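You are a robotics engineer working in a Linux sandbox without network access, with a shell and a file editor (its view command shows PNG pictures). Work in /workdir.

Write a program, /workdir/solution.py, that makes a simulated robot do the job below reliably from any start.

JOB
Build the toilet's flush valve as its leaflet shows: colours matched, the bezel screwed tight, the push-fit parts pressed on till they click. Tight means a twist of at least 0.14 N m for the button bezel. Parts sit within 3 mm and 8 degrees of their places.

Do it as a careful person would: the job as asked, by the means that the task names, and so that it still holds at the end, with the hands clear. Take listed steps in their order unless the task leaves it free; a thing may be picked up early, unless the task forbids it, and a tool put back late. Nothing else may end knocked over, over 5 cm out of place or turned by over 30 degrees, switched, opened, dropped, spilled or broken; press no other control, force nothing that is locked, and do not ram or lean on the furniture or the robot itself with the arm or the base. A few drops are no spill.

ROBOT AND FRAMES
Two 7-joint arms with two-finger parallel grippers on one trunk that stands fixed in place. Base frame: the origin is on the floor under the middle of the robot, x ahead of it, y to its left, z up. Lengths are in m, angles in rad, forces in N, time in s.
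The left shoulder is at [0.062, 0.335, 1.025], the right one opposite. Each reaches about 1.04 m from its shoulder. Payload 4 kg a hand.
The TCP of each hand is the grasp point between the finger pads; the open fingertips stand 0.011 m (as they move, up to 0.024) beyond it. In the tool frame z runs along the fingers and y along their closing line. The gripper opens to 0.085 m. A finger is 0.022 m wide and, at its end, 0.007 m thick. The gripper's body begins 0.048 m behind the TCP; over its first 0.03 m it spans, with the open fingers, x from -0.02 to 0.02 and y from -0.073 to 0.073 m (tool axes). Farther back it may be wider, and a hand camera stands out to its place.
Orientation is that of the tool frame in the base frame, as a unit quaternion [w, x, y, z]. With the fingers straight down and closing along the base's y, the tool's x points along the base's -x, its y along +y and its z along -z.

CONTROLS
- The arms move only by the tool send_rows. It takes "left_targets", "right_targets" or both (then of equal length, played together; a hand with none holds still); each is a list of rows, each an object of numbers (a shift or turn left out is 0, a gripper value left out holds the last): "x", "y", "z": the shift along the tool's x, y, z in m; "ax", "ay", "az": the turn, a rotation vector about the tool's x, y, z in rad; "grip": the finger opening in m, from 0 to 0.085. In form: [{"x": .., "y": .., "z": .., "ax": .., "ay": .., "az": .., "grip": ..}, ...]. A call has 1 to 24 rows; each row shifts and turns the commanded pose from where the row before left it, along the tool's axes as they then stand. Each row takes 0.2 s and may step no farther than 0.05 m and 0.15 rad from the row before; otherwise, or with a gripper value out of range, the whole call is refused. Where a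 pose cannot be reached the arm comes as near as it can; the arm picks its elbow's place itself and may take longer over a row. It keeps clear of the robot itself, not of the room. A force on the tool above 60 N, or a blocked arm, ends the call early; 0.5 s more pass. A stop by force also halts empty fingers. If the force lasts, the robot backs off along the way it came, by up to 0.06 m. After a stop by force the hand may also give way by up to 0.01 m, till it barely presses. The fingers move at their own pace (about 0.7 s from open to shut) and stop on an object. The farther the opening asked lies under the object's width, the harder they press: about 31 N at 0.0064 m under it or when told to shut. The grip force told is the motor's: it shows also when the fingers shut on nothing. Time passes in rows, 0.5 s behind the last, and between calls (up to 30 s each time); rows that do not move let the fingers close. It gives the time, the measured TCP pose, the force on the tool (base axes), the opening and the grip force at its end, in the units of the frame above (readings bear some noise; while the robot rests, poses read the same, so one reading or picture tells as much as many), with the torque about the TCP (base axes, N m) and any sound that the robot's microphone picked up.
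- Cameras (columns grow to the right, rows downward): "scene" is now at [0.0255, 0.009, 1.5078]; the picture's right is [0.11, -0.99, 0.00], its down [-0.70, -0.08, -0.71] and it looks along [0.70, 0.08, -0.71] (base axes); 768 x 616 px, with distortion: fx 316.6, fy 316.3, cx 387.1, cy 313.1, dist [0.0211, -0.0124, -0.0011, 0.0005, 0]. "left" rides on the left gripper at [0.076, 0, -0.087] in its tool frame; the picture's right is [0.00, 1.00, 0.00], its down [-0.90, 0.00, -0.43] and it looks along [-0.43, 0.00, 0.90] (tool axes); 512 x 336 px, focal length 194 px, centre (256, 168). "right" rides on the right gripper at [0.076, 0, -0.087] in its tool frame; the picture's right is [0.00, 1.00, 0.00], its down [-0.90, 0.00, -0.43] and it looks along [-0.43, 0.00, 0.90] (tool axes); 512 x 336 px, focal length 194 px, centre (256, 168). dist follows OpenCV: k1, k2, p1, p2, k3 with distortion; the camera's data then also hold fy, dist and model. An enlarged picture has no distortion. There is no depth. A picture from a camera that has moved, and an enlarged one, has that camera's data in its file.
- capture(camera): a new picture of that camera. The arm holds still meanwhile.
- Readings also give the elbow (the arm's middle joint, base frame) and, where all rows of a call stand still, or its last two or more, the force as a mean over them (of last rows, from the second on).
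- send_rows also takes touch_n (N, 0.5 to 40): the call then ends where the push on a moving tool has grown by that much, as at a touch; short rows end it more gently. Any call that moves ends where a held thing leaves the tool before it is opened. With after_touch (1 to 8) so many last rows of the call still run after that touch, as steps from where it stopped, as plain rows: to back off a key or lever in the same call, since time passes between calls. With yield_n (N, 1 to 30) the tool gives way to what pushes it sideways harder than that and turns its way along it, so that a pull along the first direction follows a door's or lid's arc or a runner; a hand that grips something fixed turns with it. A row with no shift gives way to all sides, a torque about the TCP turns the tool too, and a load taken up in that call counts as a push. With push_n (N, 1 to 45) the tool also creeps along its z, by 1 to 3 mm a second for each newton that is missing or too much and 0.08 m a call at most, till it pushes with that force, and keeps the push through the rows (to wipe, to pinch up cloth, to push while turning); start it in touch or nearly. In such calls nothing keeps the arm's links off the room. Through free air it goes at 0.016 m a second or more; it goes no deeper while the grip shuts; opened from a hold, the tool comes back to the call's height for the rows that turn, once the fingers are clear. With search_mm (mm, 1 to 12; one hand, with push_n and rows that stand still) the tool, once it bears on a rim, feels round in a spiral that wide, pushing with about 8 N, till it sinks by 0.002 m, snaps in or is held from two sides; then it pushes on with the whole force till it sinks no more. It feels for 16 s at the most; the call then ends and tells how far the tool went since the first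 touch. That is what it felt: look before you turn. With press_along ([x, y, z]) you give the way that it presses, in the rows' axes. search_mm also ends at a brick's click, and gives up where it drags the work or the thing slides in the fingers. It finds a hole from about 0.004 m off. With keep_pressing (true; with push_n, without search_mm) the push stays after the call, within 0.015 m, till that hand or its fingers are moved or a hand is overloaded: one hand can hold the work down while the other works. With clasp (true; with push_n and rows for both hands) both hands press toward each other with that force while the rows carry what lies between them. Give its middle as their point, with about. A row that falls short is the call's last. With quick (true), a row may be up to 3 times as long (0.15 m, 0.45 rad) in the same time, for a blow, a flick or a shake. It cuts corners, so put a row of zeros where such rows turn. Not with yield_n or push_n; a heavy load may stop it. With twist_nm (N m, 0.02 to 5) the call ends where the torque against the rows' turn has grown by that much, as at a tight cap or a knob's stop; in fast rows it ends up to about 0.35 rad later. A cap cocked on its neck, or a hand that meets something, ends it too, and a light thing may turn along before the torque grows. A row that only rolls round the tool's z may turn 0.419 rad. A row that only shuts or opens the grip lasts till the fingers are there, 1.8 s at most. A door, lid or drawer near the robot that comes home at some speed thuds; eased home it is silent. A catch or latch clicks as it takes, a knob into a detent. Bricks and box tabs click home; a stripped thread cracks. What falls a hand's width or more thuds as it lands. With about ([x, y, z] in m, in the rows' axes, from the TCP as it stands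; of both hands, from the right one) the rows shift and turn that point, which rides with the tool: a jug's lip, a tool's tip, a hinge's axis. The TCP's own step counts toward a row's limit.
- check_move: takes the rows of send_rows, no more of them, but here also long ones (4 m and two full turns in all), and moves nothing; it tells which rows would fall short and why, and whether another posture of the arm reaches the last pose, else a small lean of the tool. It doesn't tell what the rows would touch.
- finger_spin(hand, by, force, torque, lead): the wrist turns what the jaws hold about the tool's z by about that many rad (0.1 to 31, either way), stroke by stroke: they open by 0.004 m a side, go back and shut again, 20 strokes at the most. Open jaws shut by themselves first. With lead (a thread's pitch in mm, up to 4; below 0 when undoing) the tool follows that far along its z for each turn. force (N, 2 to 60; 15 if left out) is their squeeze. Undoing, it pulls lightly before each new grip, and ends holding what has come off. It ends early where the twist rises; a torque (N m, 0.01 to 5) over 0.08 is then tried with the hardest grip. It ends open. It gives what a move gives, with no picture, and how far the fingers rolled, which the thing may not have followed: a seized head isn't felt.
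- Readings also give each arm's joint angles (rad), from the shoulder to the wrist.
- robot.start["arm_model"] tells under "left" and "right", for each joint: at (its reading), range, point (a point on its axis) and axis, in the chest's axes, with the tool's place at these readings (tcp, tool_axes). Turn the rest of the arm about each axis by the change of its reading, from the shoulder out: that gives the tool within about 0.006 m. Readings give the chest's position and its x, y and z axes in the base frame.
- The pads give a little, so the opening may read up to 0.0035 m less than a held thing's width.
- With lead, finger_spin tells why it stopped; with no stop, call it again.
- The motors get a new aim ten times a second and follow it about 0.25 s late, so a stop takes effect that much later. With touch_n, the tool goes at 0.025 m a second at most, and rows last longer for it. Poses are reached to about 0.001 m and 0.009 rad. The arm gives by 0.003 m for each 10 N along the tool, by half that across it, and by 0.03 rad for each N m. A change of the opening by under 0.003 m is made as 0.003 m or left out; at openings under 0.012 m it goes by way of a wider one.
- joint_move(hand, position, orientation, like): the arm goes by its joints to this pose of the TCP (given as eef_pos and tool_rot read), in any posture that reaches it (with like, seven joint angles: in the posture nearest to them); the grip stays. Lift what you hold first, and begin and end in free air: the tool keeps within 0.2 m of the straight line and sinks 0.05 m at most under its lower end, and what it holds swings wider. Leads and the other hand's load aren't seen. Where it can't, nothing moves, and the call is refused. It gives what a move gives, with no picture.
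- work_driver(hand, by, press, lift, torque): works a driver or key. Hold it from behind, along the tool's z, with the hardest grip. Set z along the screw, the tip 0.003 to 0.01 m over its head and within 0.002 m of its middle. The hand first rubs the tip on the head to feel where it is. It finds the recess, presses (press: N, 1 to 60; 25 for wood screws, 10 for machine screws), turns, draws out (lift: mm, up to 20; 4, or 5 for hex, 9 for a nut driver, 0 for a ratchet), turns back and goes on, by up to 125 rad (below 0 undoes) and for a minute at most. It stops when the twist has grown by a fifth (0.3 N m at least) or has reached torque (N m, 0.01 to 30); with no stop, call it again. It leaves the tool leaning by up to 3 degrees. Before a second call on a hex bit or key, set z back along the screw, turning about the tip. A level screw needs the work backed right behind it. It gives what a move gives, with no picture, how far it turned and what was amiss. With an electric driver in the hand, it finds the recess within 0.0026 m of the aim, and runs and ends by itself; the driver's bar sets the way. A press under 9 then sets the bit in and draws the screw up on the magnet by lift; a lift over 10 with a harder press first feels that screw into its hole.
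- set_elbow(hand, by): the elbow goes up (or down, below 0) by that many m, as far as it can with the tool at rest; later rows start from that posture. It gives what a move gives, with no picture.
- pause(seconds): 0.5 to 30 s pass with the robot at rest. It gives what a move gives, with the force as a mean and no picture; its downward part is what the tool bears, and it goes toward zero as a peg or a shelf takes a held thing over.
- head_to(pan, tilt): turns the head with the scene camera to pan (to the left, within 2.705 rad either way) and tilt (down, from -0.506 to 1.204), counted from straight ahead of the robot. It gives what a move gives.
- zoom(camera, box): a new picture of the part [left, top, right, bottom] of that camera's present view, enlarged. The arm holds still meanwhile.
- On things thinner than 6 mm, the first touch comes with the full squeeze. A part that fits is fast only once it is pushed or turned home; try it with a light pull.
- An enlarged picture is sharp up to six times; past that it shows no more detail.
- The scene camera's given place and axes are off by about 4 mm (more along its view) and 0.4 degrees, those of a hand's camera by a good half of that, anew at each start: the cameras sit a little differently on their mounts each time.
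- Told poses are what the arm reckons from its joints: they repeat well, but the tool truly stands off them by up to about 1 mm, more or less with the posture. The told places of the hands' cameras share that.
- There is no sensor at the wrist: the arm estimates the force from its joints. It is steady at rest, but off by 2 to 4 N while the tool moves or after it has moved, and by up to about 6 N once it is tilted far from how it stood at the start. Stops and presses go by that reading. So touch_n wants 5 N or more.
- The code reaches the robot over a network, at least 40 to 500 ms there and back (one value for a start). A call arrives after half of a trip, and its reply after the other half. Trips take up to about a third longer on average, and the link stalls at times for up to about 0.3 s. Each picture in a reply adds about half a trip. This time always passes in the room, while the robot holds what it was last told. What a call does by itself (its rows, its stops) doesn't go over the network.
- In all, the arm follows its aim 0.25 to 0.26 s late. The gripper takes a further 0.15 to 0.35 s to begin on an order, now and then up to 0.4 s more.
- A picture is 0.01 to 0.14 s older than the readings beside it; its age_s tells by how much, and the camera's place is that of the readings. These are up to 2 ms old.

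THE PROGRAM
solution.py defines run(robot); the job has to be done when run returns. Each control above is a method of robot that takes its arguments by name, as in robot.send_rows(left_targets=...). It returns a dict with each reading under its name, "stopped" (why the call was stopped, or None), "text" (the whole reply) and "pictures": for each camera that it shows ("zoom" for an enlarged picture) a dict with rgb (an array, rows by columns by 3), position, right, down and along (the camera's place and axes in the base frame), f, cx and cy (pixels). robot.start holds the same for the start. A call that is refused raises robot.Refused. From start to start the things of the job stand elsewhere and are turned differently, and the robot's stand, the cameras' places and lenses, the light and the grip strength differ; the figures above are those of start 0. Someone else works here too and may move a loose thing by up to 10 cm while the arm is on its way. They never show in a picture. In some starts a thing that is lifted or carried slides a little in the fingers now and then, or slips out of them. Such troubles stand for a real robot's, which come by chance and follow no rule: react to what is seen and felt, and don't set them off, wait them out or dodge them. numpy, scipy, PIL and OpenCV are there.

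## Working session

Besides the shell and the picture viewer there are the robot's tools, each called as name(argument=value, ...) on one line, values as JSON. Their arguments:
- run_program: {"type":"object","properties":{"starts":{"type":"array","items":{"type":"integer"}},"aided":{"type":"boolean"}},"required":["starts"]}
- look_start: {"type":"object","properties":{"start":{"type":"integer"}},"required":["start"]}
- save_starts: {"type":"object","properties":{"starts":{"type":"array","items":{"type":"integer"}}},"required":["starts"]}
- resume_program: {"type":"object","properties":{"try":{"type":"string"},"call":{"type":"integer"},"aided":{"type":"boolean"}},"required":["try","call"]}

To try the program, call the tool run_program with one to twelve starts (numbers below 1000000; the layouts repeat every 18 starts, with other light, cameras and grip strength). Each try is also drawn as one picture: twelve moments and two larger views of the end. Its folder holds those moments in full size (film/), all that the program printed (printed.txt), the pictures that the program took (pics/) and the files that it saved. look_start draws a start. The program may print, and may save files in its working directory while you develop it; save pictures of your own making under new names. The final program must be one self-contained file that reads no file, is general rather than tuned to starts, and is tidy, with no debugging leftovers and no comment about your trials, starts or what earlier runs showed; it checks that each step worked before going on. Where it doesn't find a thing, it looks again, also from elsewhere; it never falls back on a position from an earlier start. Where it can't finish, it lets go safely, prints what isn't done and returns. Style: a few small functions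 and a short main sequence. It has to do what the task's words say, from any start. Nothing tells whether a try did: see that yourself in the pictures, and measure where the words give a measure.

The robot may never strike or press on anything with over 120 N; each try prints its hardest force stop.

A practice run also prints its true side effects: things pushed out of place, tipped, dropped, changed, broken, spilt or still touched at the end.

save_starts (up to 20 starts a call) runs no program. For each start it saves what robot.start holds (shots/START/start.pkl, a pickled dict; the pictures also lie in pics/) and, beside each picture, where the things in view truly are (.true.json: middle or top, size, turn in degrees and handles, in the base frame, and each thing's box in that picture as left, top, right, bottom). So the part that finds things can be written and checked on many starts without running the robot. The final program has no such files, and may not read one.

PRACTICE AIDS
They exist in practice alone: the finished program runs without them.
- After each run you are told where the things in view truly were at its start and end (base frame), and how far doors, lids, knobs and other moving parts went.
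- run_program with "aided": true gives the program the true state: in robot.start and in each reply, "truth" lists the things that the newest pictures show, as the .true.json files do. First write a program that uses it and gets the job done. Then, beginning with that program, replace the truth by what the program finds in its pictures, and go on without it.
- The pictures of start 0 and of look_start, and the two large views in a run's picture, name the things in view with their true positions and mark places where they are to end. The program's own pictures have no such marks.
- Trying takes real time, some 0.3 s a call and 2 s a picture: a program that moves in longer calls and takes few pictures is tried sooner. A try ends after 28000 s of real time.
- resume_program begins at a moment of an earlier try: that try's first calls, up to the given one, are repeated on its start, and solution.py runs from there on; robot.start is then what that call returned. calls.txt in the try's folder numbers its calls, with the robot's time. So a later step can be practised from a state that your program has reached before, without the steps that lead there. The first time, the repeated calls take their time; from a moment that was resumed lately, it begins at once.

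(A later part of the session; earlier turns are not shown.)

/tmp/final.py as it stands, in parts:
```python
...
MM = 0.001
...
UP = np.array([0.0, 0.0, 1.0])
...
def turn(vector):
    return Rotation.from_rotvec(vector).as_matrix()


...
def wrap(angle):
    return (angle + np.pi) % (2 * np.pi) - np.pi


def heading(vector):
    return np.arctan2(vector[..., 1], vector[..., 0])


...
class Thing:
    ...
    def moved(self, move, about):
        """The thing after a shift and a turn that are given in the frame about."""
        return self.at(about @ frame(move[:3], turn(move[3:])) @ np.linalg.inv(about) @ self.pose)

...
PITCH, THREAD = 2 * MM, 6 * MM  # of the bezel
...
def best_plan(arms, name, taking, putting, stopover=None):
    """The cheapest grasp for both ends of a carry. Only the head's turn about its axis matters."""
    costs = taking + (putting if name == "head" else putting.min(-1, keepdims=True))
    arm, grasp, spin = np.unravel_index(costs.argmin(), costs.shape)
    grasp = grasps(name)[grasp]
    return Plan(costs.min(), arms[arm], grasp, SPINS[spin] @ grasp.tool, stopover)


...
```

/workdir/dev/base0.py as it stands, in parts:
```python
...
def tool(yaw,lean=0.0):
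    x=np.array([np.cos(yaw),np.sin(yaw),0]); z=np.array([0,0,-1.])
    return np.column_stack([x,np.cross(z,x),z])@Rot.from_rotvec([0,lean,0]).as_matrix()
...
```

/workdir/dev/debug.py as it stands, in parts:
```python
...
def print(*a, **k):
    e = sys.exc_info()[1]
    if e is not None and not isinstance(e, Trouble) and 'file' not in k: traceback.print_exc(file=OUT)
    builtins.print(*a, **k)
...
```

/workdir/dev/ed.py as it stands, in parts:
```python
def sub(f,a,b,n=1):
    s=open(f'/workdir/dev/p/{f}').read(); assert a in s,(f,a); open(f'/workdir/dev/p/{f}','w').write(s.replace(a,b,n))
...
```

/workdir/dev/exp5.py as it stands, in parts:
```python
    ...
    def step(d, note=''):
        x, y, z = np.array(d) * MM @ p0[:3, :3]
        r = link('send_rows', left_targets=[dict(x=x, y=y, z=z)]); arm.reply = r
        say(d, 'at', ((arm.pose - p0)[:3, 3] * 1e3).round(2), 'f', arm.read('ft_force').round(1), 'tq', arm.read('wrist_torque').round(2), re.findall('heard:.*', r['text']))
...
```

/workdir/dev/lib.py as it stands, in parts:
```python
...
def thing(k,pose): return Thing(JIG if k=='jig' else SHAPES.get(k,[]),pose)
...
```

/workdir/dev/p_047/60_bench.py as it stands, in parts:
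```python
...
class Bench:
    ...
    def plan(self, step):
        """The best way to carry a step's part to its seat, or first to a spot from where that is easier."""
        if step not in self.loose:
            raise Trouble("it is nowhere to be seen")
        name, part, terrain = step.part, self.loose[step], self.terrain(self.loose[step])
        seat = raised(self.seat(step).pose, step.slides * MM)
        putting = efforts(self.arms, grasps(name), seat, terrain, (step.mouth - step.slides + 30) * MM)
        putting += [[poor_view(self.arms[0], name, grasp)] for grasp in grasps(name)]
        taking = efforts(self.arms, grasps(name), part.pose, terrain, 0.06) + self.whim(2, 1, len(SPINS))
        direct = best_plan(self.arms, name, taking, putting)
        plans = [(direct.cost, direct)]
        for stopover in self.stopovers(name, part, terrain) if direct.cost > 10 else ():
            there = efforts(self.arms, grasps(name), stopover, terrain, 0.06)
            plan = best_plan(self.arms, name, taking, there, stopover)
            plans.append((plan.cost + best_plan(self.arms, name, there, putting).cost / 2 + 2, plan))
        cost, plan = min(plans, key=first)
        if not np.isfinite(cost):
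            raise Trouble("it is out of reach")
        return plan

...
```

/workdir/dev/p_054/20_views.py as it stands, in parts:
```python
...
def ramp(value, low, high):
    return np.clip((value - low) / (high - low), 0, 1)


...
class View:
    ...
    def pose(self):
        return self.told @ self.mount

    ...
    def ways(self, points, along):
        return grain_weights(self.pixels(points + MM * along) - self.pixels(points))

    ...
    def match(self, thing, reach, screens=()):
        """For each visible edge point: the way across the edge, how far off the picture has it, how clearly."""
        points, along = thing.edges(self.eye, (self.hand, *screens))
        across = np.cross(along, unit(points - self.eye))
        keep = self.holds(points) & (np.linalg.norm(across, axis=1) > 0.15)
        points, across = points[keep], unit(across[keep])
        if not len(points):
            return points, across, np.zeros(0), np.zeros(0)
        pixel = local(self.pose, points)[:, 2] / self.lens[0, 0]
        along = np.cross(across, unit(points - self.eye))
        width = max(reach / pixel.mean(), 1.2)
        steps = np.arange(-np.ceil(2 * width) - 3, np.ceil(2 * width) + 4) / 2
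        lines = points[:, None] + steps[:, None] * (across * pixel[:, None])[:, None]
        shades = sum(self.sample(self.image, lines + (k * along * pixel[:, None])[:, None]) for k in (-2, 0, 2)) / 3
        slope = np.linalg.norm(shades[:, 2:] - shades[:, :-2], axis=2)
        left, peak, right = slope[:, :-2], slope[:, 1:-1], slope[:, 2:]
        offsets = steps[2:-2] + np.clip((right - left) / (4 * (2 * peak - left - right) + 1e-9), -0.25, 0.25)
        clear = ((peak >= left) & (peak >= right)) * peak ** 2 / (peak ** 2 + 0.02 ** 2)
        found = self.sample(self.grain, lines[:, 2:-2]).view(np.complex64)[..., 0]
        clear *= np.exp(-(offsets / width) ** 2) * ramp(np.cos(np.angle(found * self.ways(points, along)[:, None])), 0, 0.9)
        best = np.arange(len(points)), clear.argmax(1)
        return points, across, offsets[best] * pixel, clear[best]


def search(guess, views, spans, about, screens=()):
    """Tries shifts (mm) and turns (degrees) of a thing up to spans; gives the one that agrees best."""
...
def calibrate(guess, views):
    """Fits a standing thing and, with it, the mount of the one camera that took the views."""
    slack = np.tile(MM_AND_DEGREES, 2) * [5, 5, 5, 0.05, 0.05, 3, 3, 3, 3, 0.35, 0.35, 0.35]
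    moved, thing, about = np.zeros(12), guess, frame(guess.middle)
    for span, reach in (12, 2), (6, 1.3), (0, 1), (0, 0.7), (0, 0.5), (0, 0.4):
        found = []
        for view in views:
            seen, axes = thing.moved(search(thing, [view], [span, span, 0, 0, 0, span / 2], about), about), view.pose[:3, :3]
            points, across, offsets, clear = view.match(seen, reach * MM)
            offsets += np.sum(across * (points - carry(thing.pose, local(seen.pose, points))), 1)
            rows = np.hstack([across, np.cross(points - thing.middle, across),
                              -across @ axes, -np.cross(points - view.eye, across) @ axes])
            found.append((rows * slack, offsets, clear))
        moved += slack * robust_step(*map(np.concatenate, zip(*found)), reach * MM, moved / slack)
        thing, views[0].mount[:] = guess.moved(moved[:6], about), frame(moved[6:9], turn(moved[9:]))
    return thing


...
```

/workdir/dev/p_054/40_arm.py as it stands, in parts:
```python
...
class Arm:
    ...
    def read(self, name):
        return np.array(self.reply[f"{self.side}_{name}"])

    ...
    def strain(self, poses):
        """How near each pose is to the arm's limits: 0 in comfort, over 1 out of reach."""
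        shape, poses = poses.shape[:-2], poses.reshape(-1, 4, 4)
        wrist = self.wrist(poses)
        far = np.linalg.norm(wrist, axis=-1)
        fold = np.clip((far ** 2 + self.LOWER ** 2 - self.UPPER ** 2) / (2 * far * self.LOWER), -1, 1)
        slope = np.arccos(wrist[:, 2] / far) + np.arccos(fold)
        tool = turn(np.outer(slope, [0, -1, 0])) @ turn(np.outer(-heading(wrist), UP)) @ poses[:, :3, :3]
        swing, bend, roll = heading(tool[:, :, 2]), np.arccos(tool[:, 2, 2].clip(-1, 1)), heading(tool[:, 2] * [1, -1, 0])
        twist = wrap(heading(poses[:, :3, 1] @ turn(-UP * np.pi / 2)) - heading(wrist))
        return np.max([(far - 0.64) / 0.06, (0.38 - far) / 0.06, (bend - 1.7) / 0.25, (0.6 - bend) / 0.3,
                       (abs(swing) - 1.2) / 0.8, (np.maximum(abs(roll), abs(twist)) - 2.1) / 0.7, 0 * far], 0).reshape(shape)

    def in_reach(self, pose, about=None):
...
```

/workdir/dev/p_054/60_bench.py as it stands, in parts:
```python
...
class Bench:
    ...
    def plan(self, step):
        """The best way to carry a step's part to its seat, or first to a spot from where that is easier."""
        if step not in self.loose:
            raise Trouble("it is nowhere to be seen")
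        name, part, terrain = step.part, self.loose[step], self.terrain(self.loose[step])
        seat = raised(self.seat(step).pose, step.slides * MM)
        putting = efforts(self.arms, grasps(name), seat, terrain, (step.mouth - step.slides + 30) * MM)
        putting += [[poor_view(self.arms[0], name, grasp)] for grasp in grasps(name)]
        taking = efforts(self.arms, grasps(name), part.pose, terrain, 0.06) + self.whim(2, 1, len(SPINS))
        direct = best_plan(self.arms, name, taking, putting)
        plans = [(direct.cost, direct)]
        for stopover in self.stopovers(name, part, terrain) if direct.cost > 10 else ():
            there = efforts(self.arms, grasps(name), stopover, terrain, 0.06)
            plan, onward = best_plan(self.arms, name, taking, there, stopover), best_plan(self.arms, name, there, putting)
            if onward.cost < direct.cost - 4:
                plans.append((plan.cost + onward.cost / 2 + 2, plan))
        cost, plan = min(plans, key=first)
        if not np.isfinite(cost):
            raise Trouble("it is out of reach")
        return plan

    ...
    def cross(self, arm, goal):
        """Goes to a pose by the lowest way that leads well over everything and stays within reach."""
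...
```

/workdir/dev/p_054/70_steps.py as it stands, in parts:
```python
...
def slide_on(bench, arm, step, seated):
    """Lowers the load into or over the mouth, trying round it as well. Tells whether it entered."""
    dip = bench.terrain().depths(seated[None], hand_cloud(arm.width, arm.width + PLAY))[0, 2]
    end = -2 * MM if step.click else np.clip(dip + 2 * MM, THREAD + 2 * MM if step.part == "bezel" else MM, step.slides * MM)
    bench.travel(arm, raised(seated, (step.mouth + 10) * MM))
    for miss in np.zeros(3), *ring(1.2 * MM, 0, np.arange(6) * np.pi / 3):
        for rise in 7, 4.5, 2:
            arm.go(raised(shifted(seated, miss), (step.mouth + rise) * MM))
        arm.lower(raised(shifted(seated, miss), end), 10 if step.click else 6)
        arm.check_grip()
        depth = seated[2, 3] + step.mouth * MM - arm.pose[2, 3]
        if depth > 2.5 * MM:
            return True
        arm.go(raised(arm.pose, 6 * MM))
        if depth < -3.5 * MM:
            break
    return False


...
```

```bash
cd /workdir; cat dev/p/10_shapes.py dev/p/15_tables.py dev/p/30_hand.py dev/p/50_terrain.py
```

```text
# -------------------------------------------------------------------------------------- shapes

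def ring(radius, height, angles):
    return np.stack(np.broadcast_arrays(radius * np.cos(angles), radius * np.sin(angles), height), -1)


def round_angles(radius, gap, least=12):
    return np.linspace(0, 2 * np.pi, max(least, int(2 * np.pi * radius / gap)), endpoint=False)


class Turned:
    """A body of revolution; its profile runs anticlockwise in (radius, height)."""

    def __init__(self, colour, profile, at=(0, 0, 0)):
        self.colour = colour
        self.start = np.reshape(profile, (-1, 2)) * MM
        self.run = np.roll(self.start, -1, 0) - self.start
        self.normal = unit(self.run[:, ::-1] * [1, -1])
        self.at, self.skin = np.array(at) * MM, cache(self.skin)

    def placed(self, pose):
        """The shape, without its colour, as it stands on an upright thing at that pose."""
        return Turned(None, self.start / MM, carry(pose, self.at) / MM)

    def edges(self, eye):
        """Points on its rims and silhouettes, with the edge's direction and the way out."""
        eye, found = eye - self.at, []
        for (r, z), run, normal, before in zip(self.start, self.run, self.normal, np.roll(self.normal, 1, 0)):
            if r > 0 and normal @ before < 0.95:
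                far = np.linalg.norm(eye - z * UP)
                angles = round_angles(r, min(3.5 * MM, np.clip(r / 8, 0.007 * far, 0.02 * far)), 20)
                found.append((ring(r, z, angles), ring(1, 0, angles + np.pi / 2),
                              ring(*unit(normal + before), angles)))
            if normal[0] > 0.3 and run[1] > 3 * MM:
                swing = (r + normal[1] / normal[0] * (z - eye[2])) / (np.hypot(*eye[:2]) + 1e-9)
                count = int(run[1] / (3 * MM))
                share = (np.arange(count) + 0.5) / count
                for side in (-1, 1) if abs(swing) < 1 else ():
                    angles = np.full(count, heading(eye) + side * np.arccos(swing))
                    found.append((ring(r + share * run[0], z + share * run[1], angles),
                                  ring(*unit(run), angles), ring(*normal, angles)))
        points, along, out = map(np.concatenate, zip(*found))
        return points + self.at, along, out

    def skin(self, gap):
        """Points all over its surface, with the way out."""
        found = []
        for start, run, normal in zip(self.start, self.run, self.normal):
            count = int(np.linalg.norm(run) / gap) + 1
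            for r, z in start + np.outer(np.arange(count) + 0.5, run) / count:
                if r > 0:
                    angles = round_angles(r, gap, 6)
                    found.append((ring(r, z, angles), ring(*normal, angles)))
        points, out = map(np.concatenate, zip(*found))
        return points + self.at, out

    def hides(self, points, eye):
        x, y, z = (points - self.at).T[:, :, None]
        ray = (eye - points).T[:, :, None]
        (r, height), (widen, rise) = self.start.T, self.run.T
        t0, t1 = (height - z) / (ray[2] + 1e-9), rise / (ray[2] + 1e-9)
        x, y = x + t0 * ray[0], y + t0 * ray[1]
        a = t1 ** 2 * (ray[0] ** 2 + ray[1] ** 2) - widen ** 2 + 1e-18
        b = t1 * (x * ray[0] + y * ray[1]) - r * widen
        square = b * b - a * (x * x + y * y - r * r)
        share = (-b + np.sqrt(np.abs(square)) * np.array([-1, 1])[:, None, None]) / a
        return ((square > 0) & (share >= 0) & (share <= 1) & (t0 + share * t1 > 0)).any((0, 2))


class Block:
    """A box between two corners. It hides things and is in the way, but gives no edges to match."""

    def __init__(self, colour, low, high):
        self.colour, self.low, self.high = colour, np.array(low) * MM, np.array(high) * MM
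        self.skin = cache(self.skin)

    def edges(self, eye):
        return np.zeros((3, 0, 3))

    def skin(self, gap):
        ticks = (np.linspace(low, high, int((high - low) / gap) + 2) for low, high in zip(self.low, self.high))
        points = np.reshape(np.meshgrid(*ticks), (3, -1)).T
        out = 1.0 * (points == self.high) - (points == self.low)
        return points[out.any(1)], unit(out[out.any(1)])

    def holds(self, points):
        return ((points > self.low) & (points < self.high)).all(-1)

    def hides(self, points, eye):
        ray = eye - points + 1e-12
        one, other = (self.low - points) / ray, (self.high - points) / ray
        enter, leave = np.minimum(one, other).max(1), np.maximum(one, other).min(1)
        return (enter < leave) & (leave > 0) & (enter < 0.9)


class Rim(Block):
    """A thin wall that gives the edges of its top."""

    def edges(self, eye):
        points, out = self.skin(8 * MM)
        keep = (out[:, 2] > 0) & (np.count_nonzero(out, axis=1) == 2)
        return points[keep], unit(np.cross(UP, out[keep])), out[keep]


@dataclass
class Thing:
    """Shapes at a pose."""
    shapes: list
    pose: np.ndarray

    def at(self, pose):
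        return Thing(self.shapes, pose)

    @cached_property
    def middle(self):
        return self.cloud(8 * MM).mean(0)

    def moved(self, move, about):
        """The thing after a shift and a turn that are given in the frame about."""
        return self.at(about @ frame(move[:3], turn(move[3:])) @ np.linalg.inv(about) @ self.pose)

    def flipped(self):
        """The same thing, end over end."""
        length = local(self.pose, self.cloud())[:, 2].max()
        return self.at(self.pose @ frame(UP * length, turn([0, np.pi, 0])))

    def apart(self, other):
        """How far this thing's middle or ends lie from the other's."""
        return np.linalg.norm(self.cloud(20 * MM) - other.cloud(20 * MM), axis=1).max()

    def hides(self, points, eye):
        points, eye = local(self.pose, points), local(self.pose, eye)
        return np.any([shape.hides(points, eye) for shape in self.shapes], 0)

    def shows(self, points, out, eye, screens):
        points = points + 0.3 * MM * out
        return ~np.any([thing.hides(points, eye) for thing in (self, *screens)], 0)

    def edges(self, eye, screens=()):
        found = [shape.edges(local(self.pose, eye)) for shape in self.shapes]
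        points, along, out = (np.concatenate(each) @ self.pose[:3, :3].T for each in zip(*found))
        points += self.pose[:3, 3]
        seen = self.shows(points, out, eye, screens)
        return points[seen], along[seen]

    def patches(self, eye, gap, screens=()):
        """Visible surface points that face the eye, by colour."""
        found = {}
        for shape in self.shapes:
            if shape.colour:
                points, out = shape.skin(gap)
                points, out = carry(self.pose, points), out @ self.pose[:3, :3].T
                facing = np.sum(out * unit(eye - points), 1) > 0.35
                points, out = points[facing], out[facing]
                found.setdefault(shape.colour, []).append(points[self.shows(points, out, eye, screens)])
        return {colour: np.concatenate(each) for colour, each in found.items() if sum(map(len, each))}

    def outlines(self, margin):
        """For each shape, points round it at that margin."""
        skins = (shape.skin(6 * MM) for shape in self.shapes)
        return [carry(self.pose, points + margin * out) for points, out in skins]

    def cloud(self, gap=4 * MM):
        return carry(self.pose, np.concatenate([shape.skin(gap)[0] for shape in self.shapes]))


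def dot(colour, inner, outer, at):
    return Turned(colour, [inner, 0, outer, 0, outer, 0.01, inner, 0.01], at)


def tray(colour, *pegs):
    """A tray with pegs, each as (x, y, radius, top)."""
    return [Block(colour, (-96, -126, 0), (96, 126, 4)),
            *(Rim(None, (x, -130, 0), (x + 3.5, 130, 13.5)) for x in (-100, 96.5)),
            *(Rim(None, (-100, y, 0), (100, y + 3.5, 13.5)) for y in (-130, 126.5)),
            *(Turned(None, [0, 4, r, 4, r, top, 0, top], (x, y, 0)) for x, y, r, top in pegs)]


def guide_rod(colour, y):
    return Turned(colour, [0, 30, 2.8, 30, 2.85, 88, 2.3, 88, 2.2, 96.7, 0, 97], (-70, y, 0))


def push_rod(colour):
    return [Turned(colour, [0, 0, 2, 0, 2.8, 0.8, 2.8, 28, 6, 28, 6, 38.8, 4.8, 40, 0, 40])]


def button(colour, r, mark):
    return [Turned(None, [0, 12, 6.3, 12, 6.3, 0, r, 0, r, 19, r - 1, 20, 0, 20]), dot(colour, 0, mark, (0, 0, 20))]


def float_body(colour, h):
    return [Turned(colour, [3.8, 1.2, 5, 0, 16, 0, 18, 2, 18, h - 2, 16, h, 5, h, 3.8, h - 1.2])]


JIG = [Turned("white", [0, 14, 40.3, 14, 40.3, 21.4, 36, 23, 36.1, 30.2, 25, 30.2, 25, 36.4, 22.8, 36.5, 23.1, 30,
                        5.1, 30, 5.1, 78.5, 3, 80, 0, 80]),
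       Turned("white", [7.7, 14, 18, 14, 18, 29.7, 11, 30.2, 11, 45.4, 7.7, 46], (80, 0, 0)),
       guide_rod("blue", 28), guide_rod("green", -28),
       Block("white", (-88, -46, 14), (-52, 46, 30)), Block("white", (-52, -12, 14), (64, 12, 26)),
       Block("tan", (-115, -70, 0), (115, 70, 14))]
TRAYS = [tray("blue", (50, -85, 10.5, 24), (-50, -85, 12, 13)),
         tray("grey", (60, 90, 7.5, 22), (55, -30, 6.5, 28), (55, -90, 6.5, 28))]
SHAPES = {
    "washer": [Turned("red", [5.7, 1, 6.5, 0, 21.5, 0, 21.6, 4.4, 20.8, 5, 6.4, 5, 5.6, 4])],
    "piston": [Turned("grey", [5.7, 0, 21, 0, 21, 3, 12.05, 3, 12.05, 81, 11, 82, 5.6, 82])],
    "cage": [Turned("white", [25.3, 1.5, 26.5, 0, 29.1, 0, 29.1, 100, 26.5, 100, 25.5, 98.5])],
    "head": [Turned("black", [0, 0, 24.4, 0, 25, 1, 25, 8, 28.5, 8, 28.5, 20, 24.5, 20, 24.5, 33, 23.5, 34, 0, 34]),
             dot("blue", 4.5, 8.55, (-10.7, 0, 34)), dot("green", 4.5, 8.55, (13.3, 0, 34))],
    "bezel": [Turned(None, [25, 0, 29.05, 0, 29.05, 16.8, 27.55, 18, 25.35, 18, 24.8, 17.4])],
    "blue rod": push_rod("blue"), "green rod": push_rod("green"),
    "large button": button("blue", 12.5, 5.6), "small button": button("green", 9, 4.1),
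    "blue float": float_body("blue", 44), "green float": float_body("green", 30),
    "stop": [Turned("orange", [0, 9, 2.6, 9, 2.6, 0.2, 7.85, 0.2, 7.85, 12.8, 0, 12.8])],
    "tube": [Turned("white", [11.3, 1.2, 12.4, 0, 14.6, 0, 14.6, 95, 12.4, 95, 11.3, 93.8])],
    "funnel": [Turned("yellow", [8, 0, 11, 0, 11, 10, 15, 10, 21, 25, 21, 36, 18.4, 36, 18.4, 25, 8, 13])],
}
CAGE_WINDOWS = [Turned(None, [28.6, -0.3, 29.1, 0, 28.6, 0.3], (0, 0, edge)) for edge in (12, 37.5)]
GRIPS = {  # bands to hold a part by, the best first: bottom, top, width
    "washer": [(0, 5, 42)], "piston": [(30, 82, 23.4)], "cage": [(40, 100, 57)], "head": [(8, 20, 57)],
    "bezel": [(0, 18, 57)], "blue rod": [(28, 39, 12), (12, 28, 5.6)], "green rod": [(28, 39, 12), (12, 28, 5.6)],
    "large button": [(0, 19, 25)], "small button": [(0, 19, 18)], "blue float": [(2, 42, 36)],
    "green float": [(2, 28, 36)], "stop": [(0, 12, 16)], "tube": [(0, 95, 28)], "funnel": [(25, 36, 42)],
}
EITHER_WAY_UP = {"washer", "blue float", "green float", "tube"}


@dataclass(frozen=True)
class Step:
    """A step of the leaflet (mm, N). The part meets what it goes onto at mouth over its seat."""
    part: str
    onto: str
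    seat: tuple
    mouth: float
    slides: float = 0    # from this far over its seat it slides home by itself
    click: int = 0       # the most that a push fit is pressed with
    fingers: float = 0   # how far apart the fingers press on its top
    wobbly: bool = False  # it does not stand on its seat till it has clicked

    @property
    def name(self):
        return self.part if self.part != "stop" else f"stop of the {'blue' if self.seat[1] > 0 else 'green'} float"


STEPS = [Step("washer", "jig", (0, 0, 30), 50, slides=20, fingers=24),
         Step("piston", "jig", (0, 0, 35), 45, slides=10, fingers=10),
         Step("cage", "jig", (0, 0, 30), 6.5, click=40, fingers=46),
         Step("head", "cage", (0, 0, 92), 8, click=38),
         Step("bezel", "head", (0, 0, 20), 14),
         Step("blue rod", "head", (-10.7, 0, 6), 28, slides=20),
         Step("green rod", "head", (13.3, 0, 6), 28, slides=20),
         Step("large button", "blue rod", (0, 0, 28), 12, click=22, wobbly=True),
         Step("small button", "green rod", (0, 0, 28), 12, click=22, wobbly=True),
         Step("blue float", "jig", (-70, 28, 30), 67, slides=50, fingers=18),
         Step("green float", "jig", (-70, -28, 30), 67, slides=50, fingers=18),
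         Step("stop", "jig", (-70, 28, 88), 9, click=22, wobbly=True),
         Step("stop", "jig", (-70, -28, 88), 9, click=22, wobbly=True),
         Step("tube", "jig", (80, 0, 30), 16, click=34, fingers=20),
         Step("funnel", "tube", (0, 0, 85), 10, click=34, fingers=33)]
SEATED = 2.5 * MM               # how far over its seat a part may seem to be
PITCH, THREAD = 2 * MM, 6 * MM  # of the bezel
HEAD_LEAD = np.radians(5.5)     # the head goes on this far anticlockwise; the tight bezel takes it back
HEAD_LIMIT = np.radians(6)      # how far the head may end off its heading


# ------------------------------------------------------------------------------------ the hand

def fingertip(opening):
    """How far the fingertips stand beyond the TCP."""
    return np.sqrt(0.0568 ** 2 - (opening / 2 - 0.00544) ** 2) - 0.032


def hand_blocks(opening):
    """The hand at that opening, in the tool frame."""
    y, z = opening / 2 / MM, fingertip(opening) / MM
    middle = (y + 25 + 62) / 2
    finger = [((-11, y, z - 38), (11, y + 7.5, z)), ((-8, y + 7, z - 44), (8, y + 13.5, z - 6)),
              ((-14, y, z - 52), (14, y + 20, z - 36)), ((-14, y + 15, z - 60), (14, max(y + 33, middle - 6), z - 41)),
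              ((-14, y + 19, z - 76), (14, max(y + 31, middle + 7), z - 56)), ((-14, 30, z - 103), (14, 70, z - 74)),
              ((-19, min(y + 1, y / 2 + 8), z - 70), (19, y + 13, z - 52))]
    mirrored = [((x0, -y1, z0), (x1, -y0, z1)) for (x0, y0, z0), (x1, y1, z1) in finger]
    body = [((-19, -32, -102), (19, 32, -48)), ((-38, -24, -200), (38, 24, -100)), ((-26, -38, -200), (26, 38, -100)),
            ((-53, -18, -121), (-30, 18, -81)), ((60, -14, -120), (100, 14, -90)), ((30, -47, -167), (81, 47, -135)),
            ((-45, -45, -360), (45, 45, -200))]
    return [Block(None, *corners) for corners in finger + mirrored + body]


def hand_cloud(width, opening):
    """Points on the hand, all the way from that opening till it grips that width."""
    pads = [block.skin(4 * MM)[0] for block in hand_blocks(width)[0:14:7]]
    rest = [block.skin(5 * MM if block.high[2] > -0.02 else 11 * MM) for block in hand_blocks(opening)]
    grown = [points + out * 3 * MM * (points[:, 2:] < -0.025) for points, out in rest]
    return np.concatenate(pads + grown).astype(np.float32)


@dataclass
class Grasp:
    """The tool's pose in a part's frame, the width that it grips and how poor a hold that is."""
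    tool: np.ndarray
    width: float
    flaw: float


@cache
def grasps(name):
    """All sound ways to hold a part, with the closing line across its axis."""
    body, found = Thing(SHAPES[name], frame()).cloud(2 * MM), []
    for rank, (bottom, top, width) in enumerate(GRIPS[name]):
        tip, blocks = fingertip(width * MM), hand_blocks((width + 2) * MM)
        band = np.outer(np.arange(bottom + 0.25, top, 0.5) * MM, UP)
        for lean in np.arange(-2.4, 2.41, 0.15):
            corner = np.clip(-np.sin(lean) / 0.55, -1, 1)
            heights = np.linspace(bottom - 2, top - 3, 7) + 5 * (abs(lean) > 1.6)
            on_pad = [(8 * corner, 2), (7 * corner, 4.5), (0, 9), (-7 * corner, 2.5)]
            for (x, back), height in itertools.product(on_pad, heights):
                tool = frame(UP * height * MM - aim(0, lean) @ [x * MM, 0, tip - back * MM], aim(0, lean))
                x, _, z = local(tool, band).T
                depth = np.min([11 * MM - abs(x), tip - z, z - tip + 34 * MM], 0)
                held = 0.5 * ramp(depth, 0, 3 * MM).sum()
                inside = local(tool, body)
                inside = np.concatenate([inside, inside[inside[:, 2] < -0.01] - 5 * MM * UP])
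                if held >= 3.5 and not any(block.holds(inside).any() for block in blocks):
                    found.append(Grasp(tool, width * MM, 3 * rank + 6 * max(0, 1 - held / min(top - bottom, 16)) ** 2))
    return found


# ------------------------------------------------------------------------------------ planning

class Terrain:
    """How high things stand at each spot of a millimetre grid, and how near it is to things of unknown height."""
    LOW, SHAPE = np.array([0.15, -0.75], np.float32), (850, 1500)
    MARGINS = [(1, 0.5), (2.5, 1.5), (6, 2.5), (12, 4)]  # sideways and upward, mm
    WEIGHTS = np.array([10, 1.5, 0.8, 0.5])

    def __init__(self, floor, unknown, things):
        self.floor, points = floor, np.concatenate([thing.cloud(0.9 * MM) for thing in things])
        self.ground = np.float32(floor + 35 * MM * (unknown.ravel() > 12))
        np.maximum.at(self.ground, self.cells(points), np.float32(points[:, 2]))
        self.maps = np.stack([*(cv2.dilate(self.ground.reshape(self.SHAPE), disc(sideways)) + upward * MM
                                for sideways, upward in self.MARGINS), unknown], -1).reshape(-1, 5)

    @classmethod
    def cells(cls, points):
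        i, j = (np.clip(((points[..., k] - cls.LOW[k]) / MM).astype(np.int32), 0, cls.SHAPE[k] - 1) for k in (0, 1))
        return i * cls.SHAPE[1] + j

    @classmethod
    def room(cls, free):
        """How far (mm) each spot is from the nearest that is not free."""
        return cv2.distanceTransform(np.uint8(free).reshape(cls.SHAPE), cv2.DIST_L2, 3)

    @classmethod
    def unknown(cls, known, foreign):
        """How deep (mm) each spot lies in a margin round the foreign things, or well beyond the known ones."""
        bare, beyond = np.ones((2, *cls.SHAPE), np.uint8)
        bare.flat[cls.cells(foreign)] = 0
        spots = np.divmod(cls.cells(np.concatenate([known, known * [0, 1, 1]])), cls.SHAPE[1])
        cv2.fillConvexPoly(beyond, cv2.convexHull(np.transpose(spots[::-1])), 0)
        beyond[:cls.cells(known).min() // cls.SHAPE[1]] = 0
        return np.maximum(cls.room(cls.room(bare) < 13), np.clip(cls.room(beyond) / 8 - 7, 0, 12))

    def depths(self, poses, cloud):
        """For each pose of a cloud: how far it dips under each margin and, last, into the unknown."""
        found = []
        for batch in np.array_split(np.float32(poses), len(poses) // 50 + 1):
            points = cloud @ batch[:, :3, :3].transpose(0, 2, 1) + batch[:, None, :3, 3]
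            *heights, unknown = np.moveaxis(self.maps.take(self.cells(points), 0), -1, 0)
            dips = [height - points[..., 2] for height in heights] + [unknown * (points[..., 2] < self.floor + 0.3)]
            found.append(np.transpose([dip.max(1) for dip in dips]))
        return np.concatenate(found)

    def crowding(self, poses, cloud):
        """For each pose of a cloud: 0 when well clear of everything, about 2 for a near miss, over 10 for a hit."""
        depths = self.depths(poses, cloud)
        return (ramp(depths[:, :4], 0, MM) @ self.WEIGHTS + np.maximum(depths[:, 0], 0) / MM
                + 6 * np.sqrt(depths[:, 4] / 12))

    def clear_over(self, poses, cloud):
        """The poses of a cloud, raised where it is not well over everything."""
        dips = self.depths(poses.reshape(-1, 4, 4), cloud)[:, 3].reshape(poses.shape[:-2])
        return raised(poses, np.maximum(dips + 8 * MM, 0))

    def roomy_spots(self, tray):
        """The two spots on a tray's floor that lie farthest from everything, and from each other."""
        spots = carry(tray.pose, tray.shapes[0].skin(4 * MM)[0] * [1, 1, 0] + 4 * MM * UP)
        room = self.room(self.ground < spots[0, 2] + 3 * MM).flat[self.cells(spots)]
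        best = spots[room.argmax()]
        return best, spots[np.minimum(room, np.linalg.norm(spots - best, axis=1) / (2 * MM)).argmax()]

    def settled(self, thing):
        """The thing at rest on what lies under it, if that is near."""
        cloud = thing.cloud(2 * MM)
        lowest = cloud[cloud[:, 2] < cloud[:, 2].min() + MM]
        drop = min(np.percentile(self.ground[self.cells(lowest)], [50, 90]) - cloud[:, 2].min(), key=abs)
        return thing.at(shifted(thing.pose, UP * drop * (-9 * MM < drop < 9 * MM)))


SPINS = frame(axes=turn(np.outer(np.radians(np.arange(0, 360, 10)), UP)))


@dataclass
class Plan:
    """An arm, a grasp, the tool's pose in the part's frame and, if it can't go straight to its seat, a stopover."""
    cost: float
    arm: Arm
    grasp: Grasp
    tool: np.ndarray
    stopover: np.ndarray


def efforts(arms, options, pose, terrain, rise):
    """The cost of holding a part at that pose and of lifting it by rise, for each arm, grasp and spin."""
    tools = pose @ SPINS @ np.array([grasp.tool for grasp in options])[:, None]
    widths, slant = np.array([[grasp.width] for grasp in options]), np.arccos(-tools[..., 2, 2].clip(-1, 1))
    strain = np.array([np.maximum(arm.strain(tools), arm.strain(raised(tools, rise))) for arm in arms])
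    sound = (strain < 1) & (slant < 1.3) & (abs(tools[..., 2, 1]) < 0.15)
    costs = np.where(sound, 4 * strain ** 2 + slant ** 4 + 0.5 * slant ** 2, np.inf)
    for width in np.unique(widths):
        chosen = sound.any(0) & (widths == width)
        costs[:, chosen] += terrain.crowding(tools[chosen], hand_cloud(width, width + PLAY))
    return costs + [[grasp.flaw / 2] for grasp in options]


def poor_view(arm, name, grasp):
    """A cost for a grasp in which the camera sees the part's foot too flatly, or a rod's tip behind its head."""
    x, _, z = (grasp.tool @ arm.camera)[:3, 3]
    slope = abs(x) / max(z, MM)
    return min(2.5 * max(slope - 0.8, 0), 6) + 6 * max(1 - slope / 0.35, 0) * ("rod" in name)


def best_plan(arms, name, taking, putting, stopover=None):
    """The cheapest grasp for both ends of a carry. Only the head's turn about its axis matters."""
    costs = taking + (putting if name == "head" else putting.min(-1, keepdims=True))
    arm, grasp, spin = np.unravel_index(costs.argmin(), costs.shape)
    grasp = grasps(name)[grasp]
    return Plan(costs.min(), arms[arm], grasp, SPINS[spin] @ grasp.tool, stopover)
```

```bash
cd /workdir; cat > /tmp/e1.py <<'E'
exec(open('/workdir/dev/ed.py').read())
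sub('20_views.py','''        clear *= np.exp(-(offsets / width) ** 2) * ramp(np.cos(np.angle(found * self.ways(points, along)[:, None])), 0, 0.9)
''','''        parallel = np.cos(np.angle(found * self.ways(points, along)[:, None]))
        clear *= np.exp(-(offsets / width) ** 2) * ramp(parallel, 0, 0.9)
''')
sub('20_views.py','''            seen, axes = thing.moved(search(thing, [view], [span, span, 0, 0, 0, span / 2], about), about), view.pose[:3, :3]
            points, across, offsets, clear = view.match(seen, reach * MM)
''','''            seen = thing.moved(search(thing, [view], [span, span, 0, 0, 0, span / 2], about), about)
            points, across, offsets, clear = view.match(seen, reach * MM)
''')
sub('20_views.py','''                              -across @ axes, -np.cross(points - view.eye, across) @ axes])''','''                              -across @ view.pose[:3, :3], -np.cross(points - view.eye, across) @ view.pose[:3, :3]])''')
sub('40_arm.py','''        swing, bend, roll = heading(tool[:, :, 2]), np.arccos(tool[:, 2, 2].clip(-1, 1)), heading(tool[:, 2] * [1, -1, 0])
        twist = wrap(heading(poses[:, :3, 1] @ turn(-UP * np.pi / 2)) - heading(wrist))
        return np.max([(far - 0.64) / 0.06, (0.38 - far) / 0.06, (bend - 1.7) / 0.25, (0.6 - bend) / 0.3,
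                       (abs(swing) - 1.2) / 0.8, (np.maximum(abs(roll), abs(twist)) - 2.1) / 0.7, 0 * far], 0).reshape(shape)
''','''        swing, bend = heading(tool[:, :, 2]), np.arccos(tool[:, 2, 2].clip(-1, 1))
        twist = wrap(heading(poses[:, :3, 1] @ turn(-UP * np.pi / 2)) - heading(wrist))
        roll = np.maximum(abs(heading(tool[:, 2] * [1, -1, 0])), abs(twist))
        return np.max([(far - 0.64) / 0.06, (0.38 - far) / 0.06, (bend - 1.7) / 0.25, (0.6 - bend) / 0.3,
                       (abs(swing) - 1.2) / 0.8, (roll - 2.1) / 0.7, 0 * far], 0).reshape(shape)
''')
sub('60_bench.py','''            plan, onward = best_plan(self.arms, name, taking, there, stopover), best_plan(self.arms, name, there, putting)
''','''            plan = best_plan(self.arms, name, taking, there, stopover)
            onward = best_plan(self.arms, name, there, putting)
''')
sub('70_steps.py','''    end = -2 * MM if step.click else np.clip(dip + 2 * MM, THREAD + 2 * MM if step.part == "bezel" else MM, step.slides * MM)
''','''    end = -2 * MM if step.click else np.clip(dip + 2 * MM, MM, step.slides * MM)
''')
E
python - <<'E'
import numpy as np
print(np.clip(5,8,0), np.clip(-3,8,0), np.clip(-3,1,0))
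E
grep -n "np.clip(dip" dev/p/70_steps.py
```

```text
0 0 0
154:    end = -2 * MM if step.click else np.clip(dip + 2 * MM, THREAD + 2 * MM if step.part == "bezel" else MM, step.slides * MM)
```

```bash
cd /workdir; sed -i 's|np.clip(dip + 2 \* MM, MM, step.slides \* MM)|min(max(dip + 2 * MM, MM), step.slides * MM)|' /tmp/e1.py; python /tmp/e1.py; diff -r dev/p dev/p_054; awk 'length>120 {print FILENAME": "FNR": "length}' dev/p/*.py; cat dev/p/*.py > solution.py; python -c "import ast;ast.parse(open('solution.py').read())"; wc solution.py; grep -n -i "start \|trial\|debug\|truth\|open(" solution.py | head -20
```

```text
diff -r dev/p/20_views.py dev/p_054/20_views.py
128,129c128
<         parallel = np.cos(np.angle(found * self.ways(points, along)[:, None]))
<         clear *= np.exp(-(offsets / width) ** 2) * ramp(parallel, 0, 0.9)
---
>         clear *= np.exp(-(offsets / width) ** 2) * ramp(np.cos(np.angle(found * self.ways(points, along)[:, None])), 0, 0.9)
172c171
<             seen = thing.moved(search(thing, [view], [span, span, 0, 0, 0, span / 2], about), about)
---
>             seen, axes = thing.moved(search(thing, [view], [span, span, 0, 0, 0, span / 2], about), about), view.pose[:3, :3]
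176c175
<                               -across @ view.pose[:3, :3], -np.cross(points - view.eye, across) @ view.pose[:3, :3]])
---
>                               -across @ axes, -np.cross(points - view.eye, across) @ axes])
diff -r dev/p/40_arm.py dev/p_054/40_arm.py
70c70
<         swing, bend = heading(tool[:, :, 2]), np.arccos(tool[:, 2, 2].clip(-1, 1))
---
>         swing, bend, roll = heading(tool[:, :, 2]), np.arccos(tool[:, 2, 2].clip(-1, 1)), heading(tool[:, 2] * [1, -1, 0])
72d71
<         roll = np.maximum(abs(heading(tool[:, 2] * [1, -1, 0])), abs(twist))
74c73
<                        (abs(swing) - 1.2) / 0.8, (roll - 2.1) / 0.7, 0 * far], 0).reshape(shape)
---
>                        (abs(swing) - 1.2) / 0.8, (np.maximum(abs(roll), abs(twist)) - 2.1) / 0.7, 0 * far], 0).reshape(shape)
diff -r dev/p/60_bench.py dev/p_054/60_bench.py
135,136c135
<             plan = best_plan(self.arms, name, taking, there, stopover)
<             onward = best_plan(self.arms, name, there, putting)
---
>             plan, onward = best_plan(self.arms, name, taking, there, stopover), best_plan(self.arms, name, there, putting)
diff -r dev/p/70_steps.py dev/p_054/70_steps.py
154c154
<     end = -2 * MM if step.click else min(max(dip + 2 * MM, MM), step.slides * MM)
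---
>     end = -2 * MM if step.click else np.clip(dip + 2 * MM, THREAD + 2 * MM if step.part == "bezel" else MM, step.slides * MM)
 1651 10275 82301 solution.py
103:        self.start = np.reshape(profile, (-1, 2)) * MM
110:        return Turned(None, self.start / MM, carry(pose, self.at) / MM)
137:            for r, z in start + np.outer(np.arange(count) + 0.5, run) / count:
871:        for start in range(0, len(rows), 24):
872:            self.reply = self.link("send_rows", **{f"{self.side}_targets": rows[start:start + 24]}, **options)
898:        start = aimed = self.pose
```

run_program(starts=[1001,2002,3003,4004,5005])

```text
start 1001: the program ran to its end; ended at 1719 s after 1017 calls; force stops 0; side effects: none; picture: runs/055_start1001/film.png
truly, at the start (base frame, m): flush valve outlet middle [0.638, 0.054, 0.876], turned 98.0 degrees; seal washer middle [0.622, 0.279, 0.843], turned -86.0 degrees; lift piston middle [0.683, 0.36, 0.873], turned -142.0 degrees; blue float middle [0.613, -0.181, 0.854], turned 59.0 degrees; blue push rod middle [0.719, -0.32, 0.852], turned -90.0 degrees; green float middle [0.609, -0.26, 0.847], turned -149.0 degrees; green push rod middle [0.571, -0.311, 0.852], turned -16.0 degrees; valve cage middle [0.712, 0.455, 0.882], turned -86.0 degrees; valve head middle [0.588, 0.449, 0.849], turned 170.0 degrees; button bezel middle [0.609, 0.356, 0.841], turned -76.0 degrees; overflow tube middle [0.7, 0.265, 0.879], turned -92.0 degrees; overflow funnel middle [0.724, -0.198, 0.85], turned -90.0 degrees; float stop middle [0.654, -0.132, 0.834], turned -104.0 degrees; float stop middle [0.674, -0.269, 0.838], turned 117.0 degrees; large flush button middle [0.582, -0.37, 0.842], turned -134.0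 degrees; small flush button middle [0.686, -0.335, 0.842], turned -12.0 degrees
truly, at the end (base frame, m): flush valve outlet middle [0.638, 0.054, 0.876], turned 98.0 degrees; seal washer middle [0.638, 0.055, 0.86], turned -119.0 degrees; lift piston middle [0.638, 0.054, 0.904], turned 171.0 degrees; blue float middle [0.62, -0.018, 0.88], turned 99.0 degrees; blue push rod middle [0.64, 0.044, 0.976], turned -30.0 degrees; green float middle [0.675, -0.012, 0.873], turned -35.0 degrees; green push rod middle [0.637, 0.069, 0.976], turned -22.0 degrees; valve cage middle [0.638, 0.054, 0.908], turned -121.0 degrees; valve head middle [0.638, 0.055, 0.967], turned 94.0 degrees; button bezel middle [0.638, 0.055, 0.979], turned -131.0 degrees; overflow tube middle [0.628, 0.134, 0.906], turned -144.0 degrees; overflow funnel middle [0.628, 0.134, 0.959], turned -72.0 degrees; float stop middle [0.675, -0.011, 0.923], turned -124.0 degrees; float stop middle [0.62, -0.019, 0.923], turned -149.0 degrees; large flush button middle [0.64, 0.044, 0.994], turned -126.0 degrees; small flush button middle [0.637, 0.069, 0.994], turned 34.0 degrees
head: it is not where it was seen
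green rod: it is not where it was seen
The valve is built.

start 2002: the program ran to its end; ended at 1777 s after 1032 calls; force stops 0; side effects: none; picture: runs/055_start2002/film.png
truly, at the start (base frame, m): flush valve outlet middle [0.619, 0.052, 0.876], turned 85.0 degrees; seal washer middle [0.568, 0.269, 0.843], turned -87.0 degrees; lift piston middle [0.69, 0.328, 0.873], turned -56.0 degrees; blue float middle [0.595, -0.251, 0.854], turned -116.0 degrees; blue push rod middle [0.687, -0.343, 0.852], turned -50.0 degrees; green float middle [0.58, -0.131, 0.843], turned -137.0 degrees; green push rod middle [0.519, -0.318, 0.852], turned 12.0 degrees; valve cage middle [0.643, 0.449, 0.861], turned -54.0 degrees; valve head middle [0.559, 0.438, 0.849], turned -87.0 degrees; button bezel middle [0.548, 0.35, 0.841], turned -93.0 degrees; overflow tube middle [0.645, 0.26, 0.879], turned -81.0 degrees; overflow funnel middle [0.65, -0.136, 0.846], turned -105.0 degrees; float stop middle [0.596, -0.191, 0.838], turned 14.0 degrees; float stop middle [0.658, -0.227, 0.838], turned -147.0 degrees; large flush button middle [0.638, -0.394, 0.842], turned -114.0 degrees; small flush button middle [0.559, -0.314, 0.842], turned -67.0 degrees
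truly, at the end (base frame, m): flush valve outlet middle [0.619, 0.051, 0.876], turned 85.0 degrees; seal washer middle [0.619, 0.051, 0.86], turned -147.0 degrees; lift piston middle [0.619, 0.052, 0.904], turned -73.0 degrees; blue float middle [0.584, -0.016, 0.88], turned -159.0 degrees; blue push rod middle [0.618, 0.041, 0.976], turned -4.0 degrees; green float middle [0.641, -0.02, 0.873], turned -133.0 degrees; green push rod middle [0.62, 0.064, 0.976], turned -99.0 degrees; valve cage middle [0.619, 0.051, 0.908], turned -159.0 degrees; valve head middle [0.618, 0.051, 0.967], turned 83.0 degrees; button bezel middle [0.618, 0.051, 0.979], turned -133.0 degrees; overflow tube middle [0.625, 0.131, 0.906], turned 146.0 degrees; overflow funnel middle [0.625, 0.131, 0.959], turned 13.0 degrees; float stop middle [0.641, -0.021, 0.923], turned -32.0 degrees; float stop middle [0.585, -0.016, 0.923], turned -146.0 degrees; large flush button middle [0.618, 0.041, 0.994], turned -89.0 degrees; small flush button middle [0.62, 0.064, 0.994], turned -42.0 degrees
stop of the blue float: it is not where it was seen
The valve is built.

start 3003: the program ran to its end; ended at 1330 s after 856 calls; force stops 0; side effects: none; picture: runs/055_start3003/film.png
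truly, at the start (base frame, m): flush valve outlet middle [0.717, 0.112, 0.876], turned -169.0 degrees; seal washer middle [0.663, 0.368, 0.843], turned -91.0 degrees; lift piston middle [0.766, 0.452, 0.873], turned -91.0 degrees; blue float middle [0.714, -0.168, 0.854], turned 178.0 degrees; blue push rod middle [0.729, -0.307, 0.852], turned -77.0 degrees; green float middle [0.693, -0.11, 0.847], turned -88.0 degrees; green push rod middle [0.615, -0.253, 0.852], turned -86.0 degrees; valve cage middle [0.768, 0.537, 0.882], turned -91.0 degrees; valve head middle [0.666, 0.538, 0.849], turned -91.0 degrees; button bezel middle [0.664, 0.453, 0.841], turned -91.0 degrees; overflow tube middle [0.765, 0.367, 0.879], turned -91.0 degrees; overflow funnel middle [0.757, -0.106, 0.85], turned -88.0 degrees; float stop middle [0.673, -0.042, 0.834], turned -5.0 degrees; float stop middle [0.649, -0.17, 0.838], turned -44.0 degrees; large flush button middle [0.684, -0.297, 0.842], turned 70.0 degrees; small flush button middle [0.744, -0.257, 0.842], turned 158.0 degrees
truly, at the end (base frame, m): flush valve outlet middle [0.717, 0.112, 0.876], turned -169.0 degrees; lift piston middle [0.717, 0.113, 0.904], turned -117.0 degrees; blue float middle [0.791, 0.097, 0.88], turned -170.0 degrees; blue push rod middle [0.727, 0.113, 0.976], turned -3.0 degrees; green float middle [0.78, 0.153, 0.873], turned -164.0 degrees; green push rod middle [0.704, 0.11, 0.976], turned -48.0 degrees; valve cage middle [0.717, 0.112, 0.908], turned -92.0 degrees; valve head middle [0.717, 0.112, 0.967], turned -171.0 degrees; button bezel middle [0.717, 0.112, 0.979], turned -72.0 degrees; overflow tube middle [0.638, 0.098, 0.906], turned -90.0 degrees; overflow funnel middle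 [0.638, 0.098, 0.959], turned -58.0 degrees; float stop middle [0.791, 0.098, 0.923], turned 67.0 degrees; large flush button middle [0.727, 0.113, 0.994], turned 170.0 degrees; small flush button middle [0.704, 0.11, 0.994], turned -124.0 degrees
The valve is built.

start 4004: the program ran to its end; ended at 1312 s after 842 calls; force stops 0; side effects: none; picture: runs/055_start4004/film.png
truly, at the start (base frame, m): flush valve outlet middle [0.631, 0.126, 0.876], turned -87.0 degrees; seal washer middle [0.581, 0.323, 0.843], turned -85.0 degrees; lift piston middle [0.697, 0.389, 0.873], turned -138.0 degrees; blue float middle [0.653, -0.08, 0.85], turned 37.0 degrees; blue push rod middle [0.707, -0.317, 0.852], turned -58.0 degrees; green float middle [0.623, -0.163, 0.847], turned -92.0 degrees; green push rod middle [0.616, -0.343, 0.852], turned -83.0 degrees; valve cage middle [0.668, 0.501, 0.882], turned -85.0 degrees; valve head middle [0.566, 0.492, 0.849], turned -85.0 degrees; button bezel middle [0.595, 0.41, 0.841], turned 94.0 degrees; overflow tube middle [0.682, 0.331, 0.879], turned -85.0 degrees; overflow funnel middle [0.616, -0.221, 0.85], turned -14.0 degrees; float stop middle [0.671, -0.149, 0.838], turned -27.0 degrees; float stop middle [0.582, -0.149, 0.838], turned 51.0 degrees; large flush button middle [0.545, -0.277, 0.842], turned 21.0 degrees; small flush button middle [0.675, -0.313, 0.842], turned 75.0 degrees
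truly, at the end (base frame, m): flush valve outlet middle [0.631, 0.126, 0.876], turned -87.0 degrees; seal washer middle [0.632, 0.126, 0.86], turned -82.0 degrees; lift piston middle [0.631, 0.126, 0.904], turned -147.0 degrees; blue float middle [0.655, 0.198, 0.88], turned 11.0 degrees; blue push rod middle [0.631, 0.137, 0.976], turned 12.0 degrees; green float middle [0.599, 0.194, 0.873], turned -92.0 degrees; green push rod middle [0.631, 0.113, 0.976], turned 14.0 degrees; valve cage middle [0.631, 0.126, 0.908], turned -95.0 degrees; valve head middle [0.631, 0.126, 0.967], turned -88.0 degrees; button bezel middle [0.631, 0.126, 0.979], turned -177.0 degrees; overflow tube middle [0.636, 0.046, 0.906], turned 18.0 degrees; overflow funnel middle [0.636, 0.046, 0.959], turned 69.0 degrees; float stop middle [0.656, 0.197, 0.923], turned -33.0 degrees; float stop middle [0.6, 0.194, 0.923], turned 56.0 degrees; large flush button middle [0.631, 0.137, 0.994], turned -7.0 degrees; small flush button middle [0.631, 0.113, 0.994], turned -134.0 degrees
The valve is built.

start 5005: the program ran to its end; ended at 1526 s after 834 calls; force stops 0; side effects: none; picture: runs/055_start5005/film.png
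truly, at the start (base frame, m): flush valve outlet middle [0.603, -0.017, 0.876], turned 100.0 degrees; seal washer middle [0.571, 0.212, 0.843], turned -93.0 degrees; lift piston middle [0.652, 0.269, 0.873], turned 178.0 degrees; blue float middle [0.669, -0.31, 0.854], turned -90.0 degrees; blue push rod middle [0.674, -0.453, 0.852], turned -166.0 degrees; green float middle [0.681, -0.185, 0.843], turned 37.0 degrees; green push rod middle [0.523, -0.268, 0.852], turned -109.0 degrees; valve cage middle [0.691, 0.386, 0.882], turned 146.0 degrees; valve head middle [0.567, 0.395, 0.849], turned 62.0 degrees; button bezel middle [0.576, 0.297, 0.841], turned -93.0 degrees; overflow tube middle [0.673, 0.206, 0.879], turned -93.0 degrees; overflow funnel middle [0.674, -0.248, 0.85], turned -90.0 degrees; float stop middle [0.561, -0.201, 0.834], turned 82.0 degrees; float stop middle [0.592, -0.288, 0.838], turned -67.0 degrees; large flush button middle [0.531, -0.386, 0.842], turned 30.0 degrees; small flush button middle [0.631, -0.353, 0.842], turned -50.0 degrees
truly, at the end (base frame, m): flush valve outlet middle [0.604, -0.016, 0.876], turned 100.0 degrees; seal washer middle [0.604, -0.017, 0.86], turned -90.0 degrees; lift piston middle [0.605, -0.016, 0.904], turned -168.0 degrees; blue float middle [0.589, -0.09, 0.88], turned -60.0 degrees; blue push rod middle [0.606, -0.026, 0.976], turned -119.0 degrees; green float middle [0.643, -0.08, 0.873], turned 34.0 degrees; green push rod middle [0.603, -0.003, 0.976], turned -123.0 degrees; valve cage middle [0.604, -0.016, 0.908], turned 143.0 degrees; valve head middle [0.604, -0.016, 0.967], turned 96.0 degrees; button bezel middle [0.604, -0.016, 0.979], turned -73.0 degrees; overflow tube middle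 [0.59, 0.063, 0.906], turned -173.0 degrees; overflow funnel middle [0.59, 0.063, 0.959], turned 30.0 degrees; float stop middle [0.644, -0.08, 0.923], turned 82.0 degrees; float stop middle [0.588, -0.09, 0.923], turned -49.0 degrees; large flush button middle [0.606, -0.026, 0.994], turned -61.0 degrees; small flush button middle [0.603, -0.003, 0.994], turned -19.0 degrees
The valve is built.
```

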